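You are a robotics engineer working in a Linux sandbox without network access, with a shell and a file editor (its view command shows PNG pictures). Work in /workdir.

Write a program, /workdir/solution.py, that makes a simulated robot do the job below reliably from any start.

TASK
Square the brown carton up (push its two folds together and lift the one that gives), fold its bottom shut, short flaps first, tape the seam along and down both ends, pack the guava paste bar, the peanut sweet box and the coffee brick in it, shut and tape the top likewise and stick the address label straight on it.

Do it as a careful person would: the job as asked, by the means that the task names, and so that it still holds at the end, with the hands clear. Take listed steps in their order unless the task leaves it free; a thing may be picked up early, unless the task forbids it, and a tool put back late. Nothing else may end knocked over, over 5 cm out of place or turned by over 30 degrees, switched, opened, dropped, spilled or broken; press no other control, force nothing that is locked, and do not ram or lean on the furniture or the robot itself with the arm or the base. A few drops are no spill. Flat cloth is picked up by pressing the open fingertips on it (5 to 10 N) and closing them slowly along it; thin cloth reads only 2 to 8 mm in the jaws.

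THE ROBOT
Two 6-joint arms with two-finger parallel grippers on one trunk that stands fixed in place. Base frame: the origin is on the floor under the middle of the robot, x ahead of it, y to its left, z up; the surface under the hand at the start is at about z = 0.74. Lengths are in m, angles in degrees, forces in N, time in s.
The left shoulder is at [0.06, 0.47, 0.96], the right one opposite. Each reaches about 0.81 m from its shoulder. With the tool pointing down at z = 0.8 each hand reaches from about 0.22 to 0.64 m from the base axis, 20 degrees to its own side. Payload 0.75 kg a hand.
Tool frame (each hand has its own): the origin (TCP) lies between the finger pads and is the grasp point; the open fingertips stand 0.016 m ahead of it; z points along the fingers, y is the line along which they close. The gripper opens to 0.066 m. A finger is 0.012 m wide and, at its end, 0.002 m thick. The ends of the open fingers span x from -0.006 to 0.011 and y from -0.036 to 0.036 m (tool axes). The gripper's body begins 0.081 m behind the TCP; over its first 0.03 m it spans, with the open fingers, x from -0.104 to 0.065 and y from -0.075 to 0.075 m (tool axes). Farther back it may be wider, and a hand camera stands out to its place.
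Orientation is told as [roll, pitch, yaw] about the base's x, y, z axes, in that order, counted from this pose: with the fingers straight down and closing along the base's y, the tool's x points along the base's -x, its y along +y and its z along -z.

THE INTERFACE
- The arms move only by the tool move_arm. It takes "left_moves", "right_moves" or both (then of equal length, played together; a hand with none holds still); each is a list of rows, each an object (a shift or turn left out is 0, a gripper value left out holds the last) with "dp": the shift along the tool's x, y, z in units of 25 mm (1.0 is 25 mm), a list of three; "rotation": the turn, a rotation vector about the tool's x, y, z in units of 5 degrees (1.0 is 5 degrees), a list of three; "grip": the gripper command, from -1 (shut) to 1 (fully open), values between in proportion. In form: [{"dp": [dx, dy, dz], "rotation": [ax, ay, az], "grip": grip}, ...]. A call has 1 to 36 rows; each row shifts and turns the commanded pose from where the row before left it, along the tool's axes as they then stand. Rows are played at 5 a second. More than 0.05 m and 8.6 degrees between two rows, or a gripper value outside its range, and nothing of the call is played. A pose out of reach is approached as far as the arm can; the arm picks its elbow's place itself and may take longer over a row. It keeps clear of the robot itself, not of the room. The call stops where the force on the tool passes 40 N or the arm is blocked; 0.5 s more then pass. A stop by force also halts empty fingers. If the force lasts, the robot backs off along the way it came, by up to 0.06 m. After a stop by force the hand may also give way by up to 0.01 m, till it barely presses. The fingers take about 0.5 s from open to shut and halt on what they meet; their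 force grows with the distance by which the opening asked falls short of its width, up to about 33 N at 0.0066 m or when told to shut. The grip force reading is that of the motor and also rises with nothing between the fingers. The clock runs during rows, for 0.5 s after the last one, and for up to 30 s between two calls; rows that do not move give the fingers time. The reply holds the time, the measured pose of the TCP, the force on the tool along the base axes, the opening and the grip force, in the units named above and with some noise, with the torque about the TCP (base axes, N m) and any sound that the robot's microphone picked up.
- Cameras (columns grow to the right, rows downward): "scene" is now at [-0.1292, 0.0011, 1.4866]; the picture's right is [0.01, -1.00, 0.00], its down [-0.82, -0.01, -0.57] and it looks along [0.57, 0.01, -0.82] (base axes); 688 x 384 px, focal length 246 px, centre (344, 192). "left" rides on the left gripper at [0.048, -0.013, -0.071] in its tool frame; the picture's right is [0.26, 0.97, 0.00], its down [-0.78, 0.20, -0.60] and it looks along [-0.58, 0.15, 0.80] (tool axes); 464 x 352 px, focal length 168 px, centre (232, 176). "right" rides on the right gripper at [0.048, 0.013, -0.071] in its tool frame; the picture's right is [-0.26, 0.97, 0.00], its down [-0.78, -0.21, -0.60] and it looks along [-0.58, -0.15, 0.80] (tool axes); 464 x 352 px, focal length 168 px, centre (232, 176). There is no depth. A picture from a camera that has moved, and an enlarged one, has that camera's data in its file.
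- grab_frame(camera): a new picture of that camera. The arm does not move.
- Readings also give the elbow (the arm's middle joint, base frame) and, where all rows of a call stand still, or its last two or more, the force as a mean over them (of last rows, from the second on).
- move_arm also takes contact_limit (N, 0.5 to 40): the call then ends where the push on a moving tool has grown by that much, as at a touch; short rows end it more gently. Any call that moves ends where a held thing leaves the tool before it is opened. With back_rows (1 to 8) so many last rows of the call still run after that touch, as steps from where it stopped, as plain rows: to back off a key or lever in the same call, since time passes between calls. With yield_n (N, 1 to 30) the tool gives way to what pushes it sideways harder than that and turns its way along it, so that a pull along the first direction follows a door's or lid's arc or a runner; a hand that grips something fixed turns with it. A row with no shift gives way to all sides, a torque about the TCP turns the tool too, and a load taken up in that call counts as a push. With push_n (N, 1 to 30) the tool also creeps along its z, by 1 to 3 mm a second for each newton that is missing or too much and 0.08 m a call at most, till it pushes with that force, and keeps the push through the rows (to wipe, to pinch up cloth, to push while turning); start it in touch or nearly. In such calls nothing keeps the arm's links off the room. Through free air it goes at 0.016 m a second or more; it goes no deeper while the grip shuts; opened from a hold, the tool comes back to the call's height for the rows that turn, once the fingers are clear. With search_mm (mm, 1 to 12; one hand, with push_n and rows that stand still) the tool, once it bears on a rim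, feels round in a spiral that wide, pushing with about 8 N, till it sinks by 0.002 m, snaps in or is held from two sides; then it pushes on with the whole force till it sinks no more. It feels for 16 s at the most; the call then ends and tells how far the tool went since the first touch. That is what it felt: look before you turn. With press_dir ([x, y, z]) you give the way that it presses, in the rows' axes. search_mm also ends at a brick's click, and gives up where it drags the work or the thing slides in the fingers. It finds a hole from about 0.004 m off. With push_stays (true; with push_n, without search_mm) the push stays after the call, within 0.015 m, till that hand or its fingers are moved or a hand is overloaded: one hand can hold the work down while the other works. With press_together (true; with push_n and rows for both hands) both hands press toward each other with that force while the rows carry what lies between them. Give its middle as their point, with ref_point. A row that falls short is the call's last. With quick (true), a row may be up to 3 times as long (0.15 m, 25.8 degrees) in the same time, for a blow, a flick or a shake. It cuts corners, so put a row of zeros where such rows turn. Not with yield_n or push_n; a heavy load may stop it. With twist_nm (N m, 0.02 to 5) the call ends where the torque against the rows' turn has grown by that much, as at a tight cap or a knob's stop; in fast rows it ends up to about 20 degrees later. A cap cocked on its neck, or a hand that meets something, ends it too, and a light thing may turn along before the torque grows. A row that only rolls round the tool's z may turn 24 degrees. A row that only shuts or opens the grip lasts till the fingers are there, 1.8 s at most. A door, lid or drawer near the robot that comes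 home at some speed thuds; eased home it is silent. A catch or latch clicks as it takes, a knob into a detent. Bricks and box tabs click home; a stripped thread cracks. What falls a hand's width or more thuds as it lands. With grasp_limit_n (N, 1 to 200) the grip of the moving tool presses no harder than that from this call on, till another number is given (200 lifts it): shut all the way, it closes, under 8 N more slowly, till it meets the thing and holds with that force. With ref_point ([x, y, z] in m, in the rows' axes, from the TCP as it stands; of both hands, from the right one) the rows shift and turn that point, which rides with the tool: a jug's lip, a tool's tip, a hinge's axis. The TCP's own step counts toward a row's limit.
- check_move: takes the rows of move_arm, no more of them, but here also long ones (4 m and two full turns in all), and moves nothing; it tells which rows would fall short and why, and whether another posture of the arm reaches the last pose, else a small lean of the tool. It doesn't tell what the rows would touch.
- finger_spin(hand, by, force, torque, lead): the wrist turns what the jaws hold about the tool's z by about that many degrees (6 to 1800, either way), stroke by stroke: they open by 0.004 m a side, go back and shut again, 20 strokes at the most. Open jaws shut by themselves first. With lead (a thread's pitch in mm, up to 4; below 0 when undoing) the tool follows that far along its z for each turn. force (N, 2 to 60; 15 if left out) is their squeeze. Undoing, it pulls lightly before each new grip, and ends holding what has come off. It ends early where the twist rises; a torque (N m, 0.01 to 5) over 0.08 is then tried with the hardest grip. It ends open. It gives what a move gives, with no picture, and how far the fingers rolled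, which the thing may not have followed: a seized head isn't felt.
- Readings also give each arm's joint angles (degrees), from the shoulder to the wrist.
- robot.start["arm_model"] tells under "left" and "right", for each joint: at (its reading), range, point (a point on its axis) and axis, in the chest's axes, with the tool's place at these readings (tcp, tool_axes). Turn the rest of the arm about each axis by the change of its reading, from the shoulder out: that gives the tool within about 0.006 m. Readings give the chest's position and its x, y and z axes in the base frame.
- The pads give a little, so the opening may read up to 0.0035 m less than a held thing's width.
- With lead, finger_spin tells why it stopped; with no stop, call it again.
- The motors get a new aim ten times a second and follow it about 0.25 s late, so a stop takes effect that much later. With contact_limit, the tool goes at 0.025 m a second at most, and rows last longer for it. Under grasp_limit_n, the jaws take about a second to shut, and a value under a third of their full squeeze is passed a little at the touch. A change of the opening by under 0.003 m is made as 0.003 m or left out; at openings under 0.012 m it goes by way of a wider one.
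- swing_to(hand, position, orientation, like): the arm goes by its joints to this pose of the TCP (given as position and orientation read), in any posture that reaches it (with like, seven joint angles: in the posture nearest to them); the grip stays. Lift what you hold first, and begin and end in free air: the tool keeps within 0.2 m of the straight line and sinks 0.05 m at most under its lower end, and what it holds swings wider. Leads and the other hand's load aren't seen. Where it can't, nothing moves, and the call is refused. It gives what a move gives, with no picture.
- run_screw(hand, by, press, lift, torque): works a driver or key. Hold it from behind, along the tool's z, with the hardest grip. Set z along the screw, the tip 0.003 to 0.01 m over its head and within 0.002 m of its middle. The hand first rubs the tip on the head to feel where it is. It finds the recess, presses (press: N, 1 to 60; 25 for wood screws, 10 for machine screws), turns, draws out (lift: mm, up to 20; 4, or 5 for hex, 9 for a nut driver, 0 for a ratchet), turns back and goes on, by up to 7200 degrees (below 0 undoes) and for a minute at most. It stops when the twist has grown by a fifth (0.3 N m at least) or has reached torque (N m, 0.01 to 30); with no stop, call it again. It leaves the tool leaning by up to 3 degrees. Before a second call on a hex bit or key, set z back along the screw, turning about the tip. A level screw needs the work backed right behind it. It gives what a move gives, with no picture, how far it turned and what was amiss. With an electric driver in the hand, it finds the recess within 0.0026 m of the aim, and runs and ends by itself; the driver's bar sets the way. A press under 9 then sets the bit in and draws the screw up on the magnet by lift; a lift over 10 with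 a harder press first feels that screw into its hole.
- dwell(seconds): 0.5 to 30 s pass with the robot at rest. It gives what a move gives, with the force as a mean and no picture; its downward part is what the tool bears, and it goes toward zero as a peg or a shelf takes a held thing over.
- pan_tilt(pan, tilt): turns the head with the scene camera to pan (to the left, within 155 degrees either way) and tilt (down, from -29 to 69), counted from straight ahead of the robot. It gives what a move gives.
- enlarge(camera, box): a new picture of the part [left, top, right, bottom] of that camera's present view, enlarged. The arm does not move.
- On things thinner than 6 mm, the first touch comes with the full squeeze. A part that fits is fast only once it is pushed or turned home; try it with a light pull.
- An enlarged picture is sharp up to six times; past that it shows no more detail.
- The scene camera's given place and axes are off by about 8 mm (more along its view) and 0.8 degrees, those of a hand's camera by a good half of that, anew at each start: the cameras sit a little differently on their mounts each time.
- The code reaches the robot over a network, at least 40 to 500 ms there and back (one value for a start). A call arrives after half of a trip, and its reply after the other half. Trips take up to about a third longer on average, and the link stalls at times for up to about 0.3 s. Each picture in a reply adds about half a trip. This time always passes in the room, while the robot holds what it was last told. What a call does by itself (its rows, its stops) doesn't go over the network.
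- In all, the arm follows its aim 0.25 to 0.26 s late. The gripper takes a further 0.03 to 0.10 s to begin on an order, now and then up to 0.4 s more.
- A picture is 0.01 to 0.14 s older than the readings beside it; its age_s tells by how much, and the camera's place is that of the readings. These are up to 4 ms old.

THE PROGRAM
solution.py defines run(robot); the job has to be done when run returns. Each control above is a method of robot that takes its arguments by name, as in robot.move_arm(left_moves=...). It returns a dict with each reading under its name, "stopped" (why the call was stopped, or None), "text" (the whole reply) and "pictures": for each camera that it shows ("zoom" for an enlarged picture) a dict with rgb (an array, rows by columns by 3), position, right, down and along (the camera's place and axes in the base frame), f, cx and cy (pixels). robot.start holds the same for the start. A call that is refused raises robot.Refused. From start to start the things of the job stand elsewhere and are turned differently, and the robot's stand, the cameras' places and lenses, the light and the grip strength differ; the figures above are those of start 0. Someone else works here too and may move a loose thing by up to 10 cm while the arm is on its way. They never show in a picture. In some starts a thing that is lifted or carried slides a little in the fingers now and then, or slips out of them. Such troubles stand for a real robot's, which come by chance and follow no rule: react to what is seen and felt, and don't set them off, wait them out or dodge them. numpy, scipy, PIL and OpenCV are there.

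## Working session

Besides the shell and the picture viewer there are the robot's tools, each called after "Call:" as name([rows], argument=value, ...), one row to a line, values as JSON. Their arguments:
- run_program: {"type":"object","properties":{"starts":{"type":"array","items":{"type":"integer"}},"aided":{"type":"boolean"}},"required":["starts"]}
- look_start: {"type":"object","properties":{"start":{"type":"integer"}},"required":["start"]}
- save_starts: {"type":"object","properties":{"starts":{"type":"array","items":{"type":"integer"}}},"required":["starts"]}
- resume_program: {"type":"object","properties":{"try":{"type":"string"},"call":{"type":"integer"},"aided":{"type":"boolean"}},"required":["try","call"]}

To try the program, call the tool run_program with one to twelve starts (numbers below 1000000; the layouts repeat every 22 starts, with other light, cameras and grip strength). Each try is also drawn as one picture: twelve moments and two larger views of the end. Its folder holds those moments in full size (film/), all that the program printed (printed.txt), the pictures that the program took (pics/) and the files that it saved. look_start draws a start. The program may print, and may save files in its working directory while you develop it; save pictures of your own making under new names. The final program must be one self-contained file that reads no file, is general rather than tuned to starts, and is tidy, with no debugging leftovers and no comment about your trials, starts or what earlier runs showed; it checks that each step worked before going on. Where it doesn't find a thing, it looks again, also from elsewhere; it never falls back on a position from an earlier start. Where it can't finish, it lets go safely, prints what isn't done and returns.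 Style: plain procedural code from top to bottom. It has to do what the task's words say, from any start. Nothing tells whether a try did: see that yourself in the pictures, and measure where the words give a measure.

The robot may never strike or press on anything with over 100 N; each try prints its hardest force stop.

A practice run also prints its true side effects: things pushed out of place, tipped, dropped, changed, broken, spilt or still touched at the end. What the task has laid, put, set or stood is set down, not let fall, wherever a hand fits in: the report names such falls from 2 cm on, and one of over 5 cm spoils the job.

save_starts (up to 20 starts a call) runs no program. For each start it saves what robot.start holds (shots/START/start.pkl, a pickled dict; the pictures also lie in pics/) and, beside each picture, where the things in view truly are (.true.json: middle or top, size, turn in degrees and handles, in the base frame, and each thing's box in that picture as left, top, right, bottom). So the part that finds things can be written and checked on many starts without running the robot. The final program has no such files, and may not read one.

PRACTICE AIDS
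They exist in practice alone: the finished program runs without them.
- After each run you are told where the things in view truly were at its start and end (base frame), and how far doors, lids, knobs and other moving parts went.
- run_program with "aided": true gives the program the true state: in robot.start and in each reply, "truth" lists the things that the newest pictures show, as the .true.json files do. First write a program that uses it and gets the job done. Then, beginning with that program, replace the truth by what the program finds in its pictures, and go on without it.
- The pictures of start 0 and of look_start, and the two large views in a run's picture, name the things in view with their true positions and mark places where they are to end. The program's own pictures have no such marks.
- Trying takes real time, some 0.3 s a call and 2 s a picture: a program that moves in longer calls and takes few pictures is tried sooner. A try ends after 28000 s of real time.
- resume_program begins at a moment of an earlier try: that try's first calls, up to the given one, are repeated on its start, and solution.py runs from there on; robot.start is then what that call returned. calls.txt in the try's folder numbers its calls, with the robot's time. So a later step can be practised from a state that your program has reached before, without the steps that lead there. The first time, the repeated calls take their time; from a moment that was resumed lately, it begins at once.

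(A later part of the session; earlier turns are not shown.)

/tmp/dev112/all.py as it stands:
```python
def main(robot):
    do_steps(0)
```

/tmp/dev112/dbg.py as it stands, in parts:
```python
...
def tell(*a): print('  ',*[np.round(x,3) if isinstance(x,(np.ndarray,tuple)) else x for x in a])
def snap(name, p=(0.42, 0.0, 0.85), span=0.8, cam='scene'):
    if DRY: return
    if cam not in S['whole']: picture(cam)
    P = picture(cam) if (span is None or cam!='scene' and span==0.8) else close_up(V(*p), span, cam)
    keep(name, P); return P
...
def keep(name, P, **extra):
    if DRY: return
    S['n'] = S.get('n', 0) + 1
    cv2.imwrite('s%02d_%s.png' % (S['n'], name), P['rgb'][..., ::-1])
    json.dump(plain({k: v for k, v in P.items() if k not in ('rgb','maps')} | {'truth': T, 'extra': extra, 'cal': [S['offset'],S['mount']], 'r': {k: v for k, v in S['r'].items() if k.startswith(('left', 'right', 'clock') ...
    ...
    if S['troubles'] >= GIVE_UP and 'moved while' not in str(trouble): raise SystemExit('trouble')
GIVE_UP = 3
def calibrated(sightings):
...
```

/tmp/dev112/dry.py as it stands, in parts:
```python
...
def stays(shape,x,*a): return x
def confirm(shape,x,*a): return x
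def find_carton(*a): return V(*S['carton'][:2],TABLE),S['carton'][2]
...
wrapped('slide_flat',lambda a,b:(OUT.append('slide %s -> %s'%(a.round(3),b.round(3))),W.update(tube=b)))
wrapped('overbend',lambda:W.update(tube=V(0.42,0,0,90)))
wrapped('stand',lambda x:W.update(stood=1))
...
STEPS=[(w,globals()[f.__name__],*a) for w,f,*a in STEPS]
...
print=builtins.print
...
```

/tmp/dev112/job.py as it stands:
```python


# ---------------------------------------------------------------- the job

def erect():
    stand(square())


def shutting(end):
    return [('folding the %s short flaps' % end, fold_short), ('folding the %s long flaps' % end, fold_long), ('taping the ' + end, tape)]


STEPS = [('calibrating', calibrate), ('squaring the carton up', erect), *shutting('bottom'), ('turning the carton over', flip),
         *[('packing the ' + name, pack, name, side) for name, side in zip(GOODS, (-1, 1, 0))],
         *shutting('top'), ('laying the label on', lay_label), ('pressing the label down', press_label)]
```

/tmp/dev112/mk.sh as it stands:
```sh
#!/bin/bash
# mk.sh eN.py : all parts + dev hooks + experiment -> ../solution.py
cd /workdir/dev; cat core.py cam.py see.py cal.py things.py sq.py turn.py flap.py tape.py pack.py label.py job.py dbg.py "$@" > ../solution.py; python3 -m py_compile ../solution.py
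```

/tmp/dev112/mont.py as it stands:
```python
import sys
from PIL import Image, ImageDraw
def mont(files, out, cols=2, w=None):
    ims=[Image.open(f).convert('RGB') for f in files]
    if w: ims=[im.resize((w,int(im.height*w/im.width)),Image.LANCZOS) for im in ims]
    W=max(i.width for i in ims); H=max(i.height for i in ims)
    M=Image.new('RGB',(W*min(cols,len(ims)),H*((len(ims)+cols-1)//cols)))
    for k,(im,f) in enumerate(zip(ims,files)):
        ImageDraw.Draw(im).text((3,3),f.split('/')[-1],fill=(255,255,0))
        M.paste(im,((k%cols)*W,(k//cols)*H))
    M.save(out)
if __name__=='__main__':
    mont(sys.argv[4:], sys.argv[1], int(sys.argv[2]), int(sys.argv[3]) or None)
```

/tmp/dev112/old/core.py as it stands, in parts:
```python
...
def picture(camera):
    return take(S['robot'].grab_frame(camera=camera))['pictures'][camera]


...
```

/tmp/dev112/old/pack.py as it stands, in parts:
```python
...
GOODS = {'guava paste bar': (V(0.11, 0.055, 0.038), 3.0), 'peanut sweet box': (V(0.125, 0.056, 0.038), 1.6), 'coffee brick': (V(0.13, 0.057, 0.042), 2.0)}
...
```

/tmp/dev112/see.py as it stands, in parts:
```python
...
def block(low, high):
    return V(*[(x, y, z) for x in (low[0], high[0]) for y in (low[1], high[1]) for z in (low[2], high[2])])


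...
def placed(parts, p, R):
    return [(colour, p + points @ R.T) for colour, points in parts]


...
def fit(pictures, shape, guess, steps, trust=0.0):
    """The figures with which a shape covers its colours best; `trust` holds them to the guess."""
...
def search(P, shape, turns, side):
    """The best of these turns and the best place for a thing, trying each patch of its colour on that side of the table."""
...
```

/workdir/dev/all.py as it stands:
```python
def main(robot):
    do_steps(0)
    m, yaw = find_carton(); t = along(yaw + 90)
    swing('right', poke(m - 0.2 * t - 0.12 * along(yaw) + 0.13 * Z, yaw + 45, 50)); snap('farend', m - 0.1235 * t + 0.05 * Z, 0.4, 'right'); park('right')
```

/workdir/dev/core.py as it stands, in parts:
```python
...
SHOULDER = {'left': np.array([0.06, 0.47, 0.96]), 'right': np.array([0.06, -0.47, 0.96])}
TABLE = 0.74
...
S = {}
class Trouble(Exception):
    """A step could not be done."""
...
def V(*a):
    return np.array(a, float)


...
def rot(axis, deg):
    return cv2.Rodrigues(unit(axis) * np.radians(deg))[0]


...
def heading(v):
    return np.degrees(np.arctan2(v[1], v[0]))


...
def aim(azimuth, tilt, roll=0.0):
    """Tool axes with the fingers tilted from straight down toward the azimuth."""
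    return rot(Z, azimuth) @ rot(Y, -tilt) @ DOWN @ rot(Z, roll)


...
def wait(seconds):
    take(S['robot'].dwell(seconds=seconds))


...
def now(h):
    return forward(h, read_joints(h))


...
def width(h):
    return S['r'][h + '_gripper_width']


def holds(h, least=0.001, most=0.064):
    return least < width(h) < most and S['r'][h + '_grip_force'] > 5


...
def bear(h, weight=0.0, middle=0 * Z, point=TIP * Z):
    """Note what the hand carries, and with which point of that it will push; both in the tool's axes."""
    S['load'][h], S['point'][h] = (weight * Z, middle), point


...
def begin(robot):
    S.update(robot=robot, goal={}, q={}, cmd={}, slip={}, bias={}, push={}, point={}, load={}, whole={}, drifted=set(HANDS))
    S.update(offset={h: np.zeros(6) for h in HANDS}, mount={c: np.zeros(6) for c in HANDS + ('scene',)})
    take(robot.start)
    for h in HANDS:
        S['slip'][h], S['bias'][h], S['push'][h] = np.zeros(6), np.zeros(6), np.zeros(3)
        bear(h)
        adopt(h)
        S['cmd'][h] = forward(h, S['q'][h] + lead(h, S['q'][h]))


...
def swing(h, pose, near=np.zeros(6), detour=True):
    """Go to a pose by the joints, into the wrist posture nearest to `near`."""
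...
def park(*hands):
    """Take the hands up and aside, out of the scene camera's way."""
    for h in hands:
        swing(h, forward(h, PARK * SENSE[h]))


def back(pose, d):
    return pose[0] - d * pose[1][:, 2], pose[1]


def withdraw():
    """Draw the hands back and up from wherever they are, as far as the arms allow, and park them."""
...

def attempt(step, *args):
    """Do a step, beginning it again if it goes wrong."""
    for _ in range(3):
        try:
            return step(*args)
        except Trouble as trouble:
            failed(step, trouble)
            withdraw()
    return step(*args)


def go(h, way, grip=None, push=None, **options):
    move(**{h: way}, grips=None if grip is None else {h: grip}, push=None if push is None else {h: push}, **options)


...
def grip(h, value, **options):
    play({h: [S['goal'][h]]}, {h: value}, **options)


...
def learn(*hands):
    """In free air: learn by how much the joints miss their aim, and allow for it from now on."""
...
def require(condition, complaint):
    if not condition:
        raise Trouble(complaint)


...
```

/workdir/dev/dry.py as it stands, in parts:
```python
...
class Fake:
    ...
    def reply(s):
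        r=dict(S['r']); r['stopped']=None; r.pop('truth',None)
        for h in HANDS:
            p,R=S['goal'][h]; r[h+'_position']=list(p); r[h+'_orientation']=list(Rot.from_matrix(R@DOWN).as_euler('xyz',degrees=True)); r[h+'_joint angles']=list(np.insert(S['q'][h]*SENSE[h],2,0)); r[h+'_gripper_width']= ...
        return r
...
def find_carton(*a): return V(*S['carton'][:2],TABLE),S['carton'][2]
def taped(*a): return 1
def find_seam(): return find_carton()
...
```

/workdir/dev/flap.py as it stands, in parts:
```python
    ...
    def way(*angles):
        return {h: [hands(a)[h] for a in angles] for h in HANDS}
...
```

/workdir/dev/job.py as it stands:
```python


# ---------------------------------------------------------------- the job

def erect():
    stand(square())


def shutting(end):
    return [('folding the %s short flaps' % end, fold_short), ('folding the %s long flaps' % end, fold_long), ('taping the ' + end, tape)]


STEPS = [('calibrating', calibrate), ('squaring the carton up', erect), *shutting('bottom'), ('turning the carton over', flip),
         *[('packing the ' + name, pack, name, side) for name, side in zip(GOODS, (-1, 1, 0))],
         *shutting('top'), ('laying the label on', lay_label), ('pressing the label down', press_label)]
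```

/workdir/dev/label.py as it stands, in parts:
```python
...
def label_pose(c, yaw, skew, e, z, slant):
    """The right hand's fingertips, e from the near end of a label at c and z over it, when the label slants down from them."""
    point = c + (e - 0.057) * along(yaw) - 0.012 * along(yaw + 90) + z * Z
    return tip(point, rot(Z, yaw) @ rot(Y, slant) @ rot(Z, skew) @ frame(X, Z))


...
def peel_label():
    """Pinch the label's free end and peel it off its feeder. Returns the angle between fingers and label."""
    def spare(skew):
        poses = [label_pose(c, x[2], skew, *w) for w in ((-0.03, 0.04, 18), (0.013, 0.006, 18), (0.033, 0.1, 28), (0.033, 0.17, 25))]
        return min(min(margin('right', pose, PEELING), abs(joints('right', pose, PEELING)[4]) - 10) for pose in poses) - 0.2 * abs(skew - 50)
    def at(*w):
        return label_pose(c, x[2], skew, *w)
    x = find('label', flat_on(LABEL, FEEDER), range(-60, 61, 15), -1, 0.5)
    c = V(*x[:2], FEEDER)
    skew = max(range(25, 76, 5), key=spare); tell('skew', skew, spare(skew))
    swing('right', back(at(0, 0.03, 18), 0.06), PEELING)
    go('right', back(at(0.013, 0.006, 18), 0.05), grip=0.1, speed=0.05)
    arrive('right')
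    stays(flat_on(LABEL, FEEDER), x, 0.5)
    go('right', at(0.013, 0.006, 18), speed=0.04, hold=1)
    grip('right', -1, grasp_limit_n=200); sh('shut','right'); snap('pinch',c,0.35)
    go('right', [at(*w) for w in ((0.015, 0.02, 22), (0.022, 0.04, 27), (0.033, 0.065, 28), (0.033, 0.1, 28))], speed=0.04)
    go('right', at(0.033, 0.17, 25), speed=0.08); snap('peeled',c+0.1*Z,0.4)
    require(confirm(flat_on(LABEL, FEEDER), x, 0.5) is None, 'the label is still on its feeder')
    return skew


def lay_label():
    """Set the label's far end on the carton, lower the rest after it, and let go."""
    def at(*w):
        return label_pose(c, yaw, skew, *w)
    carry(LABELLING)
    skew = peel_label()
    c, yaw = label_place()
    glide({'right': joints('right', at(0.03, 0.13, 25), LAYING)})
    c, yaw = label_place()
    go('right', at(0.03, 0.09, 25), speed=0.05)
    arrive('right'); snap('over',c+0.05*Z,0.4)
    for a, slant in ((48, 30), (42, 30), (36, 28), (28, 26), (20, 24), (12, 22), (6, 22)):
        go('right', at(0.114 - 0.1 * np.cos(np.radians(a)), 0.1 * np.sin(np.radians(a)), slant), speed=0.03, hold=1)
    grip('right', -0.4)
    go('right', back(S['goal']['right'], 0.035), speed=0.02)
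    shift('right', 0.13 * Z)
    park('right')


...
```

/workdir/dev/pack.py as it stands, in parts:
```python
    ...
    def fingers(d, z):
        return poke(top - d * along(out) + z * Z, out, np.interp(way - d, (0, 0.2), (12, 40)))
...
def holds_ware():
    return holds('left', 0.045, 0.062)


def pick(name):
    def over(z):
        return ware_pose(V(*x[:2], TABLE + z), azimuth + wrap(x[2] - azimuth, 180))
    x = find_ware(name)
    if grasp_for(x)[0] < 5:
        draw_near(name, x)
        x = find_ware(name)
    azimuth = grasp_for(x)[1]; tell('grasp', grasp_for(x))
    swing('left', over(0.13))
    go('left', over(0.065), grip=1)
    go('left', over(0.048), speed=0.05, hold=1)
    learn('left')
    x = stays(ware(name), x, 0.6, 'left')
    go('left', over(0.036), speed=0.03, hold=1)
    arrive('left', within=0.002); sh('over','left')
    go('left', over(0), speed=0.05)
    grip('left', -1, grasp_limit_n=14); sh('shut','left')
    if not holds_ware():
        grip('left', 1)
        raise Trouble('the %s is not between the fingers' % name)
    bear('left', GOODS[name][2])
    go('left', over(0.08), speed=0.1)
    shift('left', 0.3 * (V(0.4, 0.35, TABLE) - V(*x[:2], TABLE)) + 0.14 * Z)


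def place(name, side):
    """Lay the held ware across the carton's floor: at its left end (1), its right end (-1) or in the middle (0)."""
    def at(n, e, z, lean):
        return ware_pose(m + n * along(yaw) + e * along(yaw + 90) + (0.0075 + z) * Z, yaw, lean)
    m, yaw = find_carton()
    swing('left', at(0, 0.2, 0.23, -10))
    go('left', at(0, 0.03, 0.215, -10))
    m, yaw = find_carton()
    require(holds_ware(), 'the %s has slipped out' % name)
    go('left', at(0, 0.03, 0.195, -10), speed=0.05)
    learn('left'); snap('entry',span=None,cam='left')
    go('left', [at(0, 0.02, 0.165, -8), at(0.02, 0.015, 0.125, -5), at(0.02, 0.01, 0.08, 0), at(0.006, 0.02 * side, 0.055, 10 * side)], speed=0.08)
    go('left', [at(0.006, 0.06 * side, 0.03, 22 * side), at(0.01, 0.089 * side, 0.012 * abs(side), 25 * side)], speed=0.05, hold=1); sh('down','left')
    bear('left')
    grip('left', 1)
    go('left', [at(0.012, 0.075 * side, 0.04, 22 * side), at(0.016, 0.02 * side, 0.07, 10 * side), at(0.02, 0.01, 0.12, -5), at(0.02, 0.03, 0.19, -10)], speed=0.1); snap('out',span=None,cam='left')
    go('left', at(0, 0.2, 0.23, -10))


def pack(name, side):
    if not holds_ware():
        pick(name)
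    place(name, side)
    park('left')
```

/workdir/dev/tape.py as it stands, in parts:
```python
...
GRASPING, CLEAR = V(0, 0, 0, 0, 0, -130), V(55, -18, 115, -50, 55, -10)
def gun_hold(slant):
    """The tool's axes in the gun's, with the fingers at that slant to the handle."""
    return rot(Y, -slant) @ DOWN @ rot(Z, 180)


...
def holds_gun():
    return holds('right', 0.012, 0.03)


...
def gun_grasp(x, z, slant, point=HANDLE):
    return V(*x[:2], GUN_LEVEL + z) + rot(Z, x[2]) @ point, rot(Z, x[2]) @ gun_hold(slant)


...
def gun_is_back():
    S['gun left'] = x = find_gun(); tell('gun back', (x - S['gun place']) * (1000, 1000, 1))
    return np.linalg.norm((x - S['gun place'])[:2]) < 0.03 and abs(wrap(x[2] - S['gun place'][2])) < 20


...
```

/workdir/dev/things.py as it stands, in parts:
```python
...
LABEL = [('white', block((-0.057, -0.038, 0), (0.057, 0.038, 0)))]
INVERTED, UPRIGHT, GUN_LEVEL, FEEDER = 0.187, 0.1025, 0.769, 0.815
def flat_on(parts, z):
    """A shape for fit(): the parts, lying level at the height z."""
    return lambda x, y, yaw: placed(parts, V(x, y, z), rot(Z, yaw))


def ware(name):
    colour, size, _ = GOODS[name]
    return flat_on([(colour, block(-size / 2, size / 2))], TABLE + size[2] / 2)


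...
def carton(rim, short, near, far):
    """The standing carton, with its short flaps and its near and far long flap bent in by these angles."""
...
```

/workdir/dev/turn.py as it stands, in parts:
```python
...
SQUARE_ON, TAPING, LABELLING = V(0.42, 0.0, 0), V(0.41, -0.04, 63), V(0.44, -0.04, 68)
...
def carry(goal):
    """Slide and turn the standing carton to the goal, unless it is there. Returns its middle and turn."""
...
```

```bash
cd /workdir/dev; python3 - <<'E'
def sub(f,a,b):
    s=open(f).read(); assert s.count(a)==1,(f,a,s.count(a)); open(f,'w').write(s.replace(a,b))
sub('core.py',"whole={}, drifted","whole={}, taken={}, drifted")
sub('core.py',"""def attempt(step""","""def put_back(h):
    \"\"\"Set what the hand holds down where it was taken.\"\"\"
    (p, R), posture = S['taken'].pop(h)
    withdraw()
    swing(h, (p + 0.15 * Z, R), posture)
    go(h, (p + 0.05 * Z, R), speed=0.08)
    learn(h)
    go(h, (p, R), speed=0.04, hold=1)
    bear(h)
    grip(h, min(width(h) / 0.033 - 0.3, 1))
    go(h, back((p, R), 0.07), speed=0.06)


def attempt(step""")
sub('pack.py',"return holds('left', 0.045, 0.062)","return holds('left', 0.03, 0.062)")
sub('pack.py',"""    bear('left', GOODS[name][2])
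""","""    S['taken']['left'], S['picked'] = (over(0), S['q']['left']), name
    bear('left', GOODS[name][2])
""")
sub('pack.py',"""def place(name, side):""","""def slid(name):
    \"\"\"How far the held ware has slid lengthwise through the fingers.\"\"\"
    def shape(ahead, up, pitch):
        return placed([(colour, block(-size / 2, size / 2) + V(ahead, 0, up))], p, R @ aim(0, 20).T @ rot(Y, pitch))
    (p, R), (colour, size, _) = now('left'), GOODS[name]
    P = picture('left'); keep('entry',P)
    x = fit([P], shape, V(0.002, size[2] / 2 - 0.035, 0), V(0.005, 0.004, 5), trust=100); tell('seat', x * (1000, 1000, 1))
    return abs(x[0])


def place(name, side):""")
sub('pack.py',"""    require(holds_ware(), 'the %s has slipped out' % name)
    go('left', at(0, 0.03, 0.195, -10), speed=0.05)
    learn('left'); snap('entry',span=None,cam='left')
""","""    go('left', at(0, 0.03, 0.195, -10), speed=0.05)
    learn('left')
    require(holds_ware(), 'the %s has slipped out' % name)
    if slid(name) > 0.016:
        put_back('left')
        raise Trouble('the %s has slid in the fingers' % name)
""")
sub('pack.py',"""at(0.02, 0.03, 0.19, -10)], speed=0.1); snap('out',span=None,cam='left')
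    go('left', at(0, 0.2, 0.23, -10))
""","""at(0.02, 0.03, 0.21, -10)], speed=0.1)
""")
s=open('pack.py').read(); s=s[:s.index('def pack(name')]+'''def packed(name):
    """Whether the left hand's camera sees the ware inside the carton."""
    def shape(x, y, yaw):
        return placed(ware(name)(x, y, yaw), 0.0075 * Z, np.eye(3))
    m, yaw = V(*S['carton'][:2], TABLE), S['carton'][2]
    swing('left', (m + V(0.05, 0.02, 0.27), aim(yaw, -10)))
    wait(0.5)
    seen = [confirm(shape, guess, 0.8, 'left') for guess in search(picture('left'), shape, np.arange(0, 180, 15)[:, None], 0)]; keep('inside',S['whole']['left'][0]); tell('inside', seen)
    park('left')
    return any(x is not None and np.all(np.abs((x[:2] - m[:2]) @ rot(Z, yaw)[:2, :2]) < (0.08, 0.115)) for x in seen)


def pack(name, side):
    if not holds_ware():
        if S.get('picked') == name and packed(name):
            return
        pick(name)
    place(name, side)
    require(packed(name), 'the %s is not in the carton' % name)
'''.replace('seen','found')
open('pack.py','w').write(s)
sub('label.py',"""    go('right', [at(*w) for w in ((0.015""","""    S['taken']['right'], S['skew'] = (S['goal']['right'], S['q']['right']), skew
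    go('right', [at(*w) for w in ((0.015""")
sub('label.py',"""    require(confirm(flat_on(LABEL, FEEDER), x, 0.5) is None, 'the label is still on its feeder')
    return skew
""","""    if confirm(flat_on(LABEL, FEEDER), x, 0.5) is not None:
        del S['taken']['right']
        raise Trouble('the label is still on its feeder')
""")
sub('label.py',"peel it off its feeder. Returns the angle between fingers and label.","peel it off its feeder.")
sub('label.py',"""        return label_pose(c, yaw, skew, *w)
    carry(LABELLING)
    skew = peel_label()
""","""        return label_pose(c, yaw, S['skew'], *w)
    if 'right' not in S['taken']:
        carry(LABELLING)
        peel_label()
""")
sub('label.py',"""    grip('right', -0.4)
""","""    grip('right', -0.4)
    del S['taken']['right']
""")
open('job.py','a').write('''

def let_go():
    """Put back whatever the hands still hold, and take them out of the way."""
    for needed, action, *args in ((holds_ware(), put_back, 'left'), ('right' in S['taken'], put_back, 'right'),
                                  (holds_gun(), lay_gun), (True, withdraw)):
        if needed:
            with suppress(Trouble, S['robot'].Refused):
                action(*args)


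def run(robot):
    begin(robot)
    for k, (what, step, *args) in enumerate(STEPS):
        try:
            attempt(step, *args)
        except (Trouble, robot.Refused) as trouble:
            let_go()
            print('Stopped, because %s. Not done: %s.' % (trouble, ', '.join(name for name, *_ in STEPS[k:])))
            return
    print('The carton is packed, taped and labelled.')
''')
E
sed -i "s/^def taped(\*a): return 1/def taped(*a): return S.get('tp',0)\ndef gun_is_back(): return 1\ndef slid(n): return 0\ndef search(*a): return []\ndef keep(*a): pass/" dry.py; sed -i "s/r\[h+'_gripper_width'\]=WID\[h\]/r[h+'_gripper_width']=WID[h]; r[h+'_grip_force']=20*(WID[h] in (0.055,0.02))/" dry.py; ./mk.sh all.py; python3 dry.py 1 13 2>&1 | cut -c1-420
```

```text
<string>:238: UserWarning: Gimbal lock detected. Setting third angle to zero since it is not possible to uniquely determine all angles.
COMMON
  ERR KeyError('left') <module>:98 pack:1389 packed:1378
  packed:1376(swing) l m=-8 q=[-45  55  16  -8 116 -48] dq4=0
  flip:961(swing) r-BOX 29
0 slide [0.45 0.11 0.  ] -> [0.435 0.12  5.   ]
1 slide [0.5  0.06 0.  ] -> [0.495 0.07  0.   ] ;; open_up:15 r-roll 4
2 drawn guava  spare 22
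3 
4 slide [ 0.434  0.142 -4.   ] -> [ 0.405  0.122 -5.   ]
5 
6 slide [0.462 0.108 8.   ] -> [ 0.45   0.118 10.   ]
7 slide [0.451 0.095 7.   ] -> [ 0.435  0.125 10.   ] ;; take_gun:1130(swing) r-BOX 32
8 
9 slide [0.488 0.082 1.   ] -> [  0.465   0.102 -10.   ]
10 slide [ 0.367  0.119 26.   ] -> [ 0.375  0.129 10.   ] ;; open_up:13 r-roll 4 ;; open_up:15 r-roll -0 ;; open_up:16 r-roll 0 ;; stand:879 r-roll 3 ;; stand:881 r-roll 3 ;; stand:882 r-roll 3
11 slide [ 0.438  0.095 -9.   ] -> [ 0.375  0.095 -5.   ]
12 slide [  0.463   0.124 -25.   ] -> [  0.45    0.114 -10.   ]
13 slide [0.45 0.11 0.  ] -> [0.45 0.12 5.  ]
14 
15 slide [0.45 0.11 0.  ] -> [0.39 0.12 5.  ]
16 slide [ 0.44   0.136 14.   ] -> [ 0.435  0.136 10.   ] ;; take_gun:1130(swing) r-BOX 34 ;; drawn guava  spare 21
17 slide [ 0.443  0.033 13.   ] -> [0.435 0.053 0.   ] ;; open_up:15 r-handle 2
18 slide [ 0.424  0.057 -2.   ] -> [ 0.42   0.067 -5.   ]
19 slide [0.484 0.077 0.   ] -> [0.48  0.087 0.   ] ;; take_gun:1130(swing) r m=0 q=[  18    9  112   -3   39 -172] dq4=0 ;; take_gun:1131 r m=1 q=[  18   12  115   -4   33 -171] dq4=1 ;; take_gun:1142 r m=-0 q=[  18    6  110   -3   44 -172] dq4=1 ;; run_tape:1212 r m=3 q=[  18    6  108   -1   47 -169] dq4=3 ;; lay_gun:1151 r m=2 q=[  19    0  113   -5   39 -170] dq4=3 ;; lay_gun:1152 r m=2 q=[  19    2  115   -5  
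20 slide [0.45 0.11 0.  ] -> [  0.375   0.1   -10.   ]
21 slide [0.5  0.06 0.  ] -> [0.495 0.07  0.   ] ;; open_up:15 r-roll 4
```

```bash
cd /workdir/dev; sed -i 's/swing(.left., (m + V(0.05, 0.02, 0.27), aim(yaw, -10)))/swing("left", (m + V(-0.035, 0.05, 0.245), aim(-55, 0)))/; s/swing("left"/swing('"'left'"'/' pack.py; sed -i "s/keep('inside',S\['whole'\]\['left'\]\[0\]); //" pack.py; sed -i "s/^def search(\*a): return \[\]/def search(*a): return [V(0.42,0,0)]/" dry.py; sed -i "s/^wrapped('overbend'/wrapped('run_tape',lambda:S.update(tp=1)); wrapped('flip',lambda:S.update(tp=0))\nwrapped('overbend'/" dry.py; sed -i "s/tell('inside', found)/tell('inside', found); snap('inside',span=None,cam='left')/" pack.py; ./mk.sh all.py; python3 dry.py 1 13 2 5 10 19 2>&1 | cut -c1-620
```

```text
<string>:238: UserWarning: Gimbal lock detected. Setting third angle to zero since it is not possible to uniquely determine all angles.
trouble
```

```bash
cd /workdir/dev; sed -i "s/^def slid(n): return 0/def slid(n): return 0\ndef failed(step,t): raise RuntimeError(str(t))/" dry.py; sed -i "s/^def confirm(shape,x,\*a): return x/def confirm(shape,x,*a): return None if caller().name=='confirm' and traceback.extract_stack()[-2].name=='peel_label' else x/" dry.py; python3 dry.py 1 13 2 5 10 19 2>&1 | cut -c1-620
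```

```text
<string>:238: UserWarning: Gimbal lock detected. Setting third angle to zero since it is not possible to uniquely determine all angles.
COMMON
  flip:961(swing) r-BOX 29
2 drawn guava  spare 22 ;; drawn coffee spare 28
5 drawn coffee spare 20
10 slide [ 0.367  0.119 26.   ] -> [ 0.375  0.129 10.   ] ;; open_up:13 r-roll 4 ;; open_up:15 r-roll -0 ;; open_up:16 r-roll 0 ;; stand:879 r-roll 3 ;; stand:881 r-roll 3 ;; stand:882 r-roll 3
19 slide [0.484 0.077 0.   ] -> [0.48  0.087 0.   ] ;; take_gun:1130(swing) r m=0 q=[  18    9  112   -3   39 -172] dq4=0 ;; take_gun:1131 r m=1 q=[  18   12  115   -4   33 -171] dq4=1 ;; take_gun:1142 r m=-0 q=[  18    6  110   -3   44 -172] dq4=1 ;; run_tape:1212 r m=3 q=[  18    6  108   -1   47 -169] dq4=3 ;; lay_gun:1151 r m=2 q=[  19    0  113   -5   39 -170] dq4=3 ;; lay_gun:1152 r m=2 q=[  19    2  115   -5   35 -170] dq4=1 ;; lay_gun:1159 r m=3 q=[  19    4  117   -6   31 -169] dq4=3 ;; tape:1270 r m=2 q=[  19   -6  117   -5   40 -170] dq4=0 ;; tape:1270 r m=1 q=[  19  -17  112   -4   57 -171] dq4=0
```

```bash
cd /workdir/dev; python3 - <<'E'
def sub(f,a,b):
    s=open(f).read(); assert s.count(a)==1,(f,a,s.count(a)); open(f,'w').write(s.replace(a,b))
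sub('tape.py',"""    return V(*x[:2], GUN_LEVEL + z) + rot(Z, x[2]) @ point, rot(Z, x[2]) @ gun_hold(slant)
""","""    \"\"\"The hand z over its hold on the lying gun, turned with it as far as the wrist allows.\"\"\"
    p = V(*x[:2], GUN_LEVEL + z) + rot(Z, x[2]) @ point
    return p, rot(Z, min(x[2], heading(p - SHOULDER['right']) - 12)) @ gun_hold(slant)
""")
E
./mk.sh all.py; python3 dry.py 1 13 3 9 19 2>&1 | cut -c1-320;  python3 mont.py /tmp/m.png 2 600 ../runs/113_start{7,9}/*farend.png
```

```text
<string>:238: UserWarning: Gimbal lock detected. Setting third angle to zero since it is not possible to uniquely determine all angles.
COMMON
  flip:961(swing) r-BOX 29
3 
9 slide [0.488 0.082 1.   ] -> [  0.465   0.102 -10.   ]
19 slide [0.484 0.077 0.   ] -> [0.48  0.087 0.   ]
```

View /tmp/m.png

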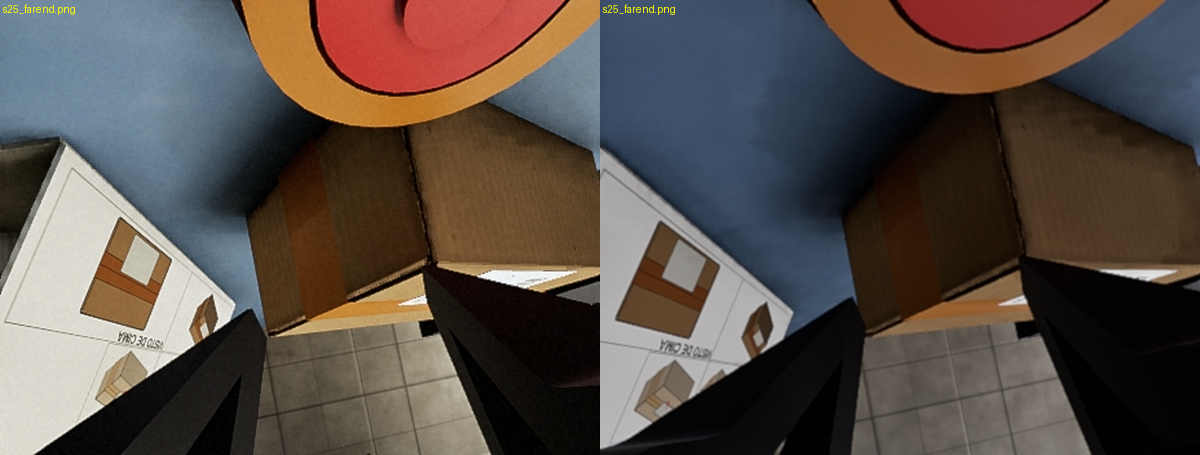

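```bash
cd /workdir/dev; printf 'def main(robot):\n    do_steps(0)\n' > all.py; sed -i 's/^GIVE_UP = 3/GIVE_UP = 5/' dbg.py; ./mk.sh all.py
```

```text
(no output)
```

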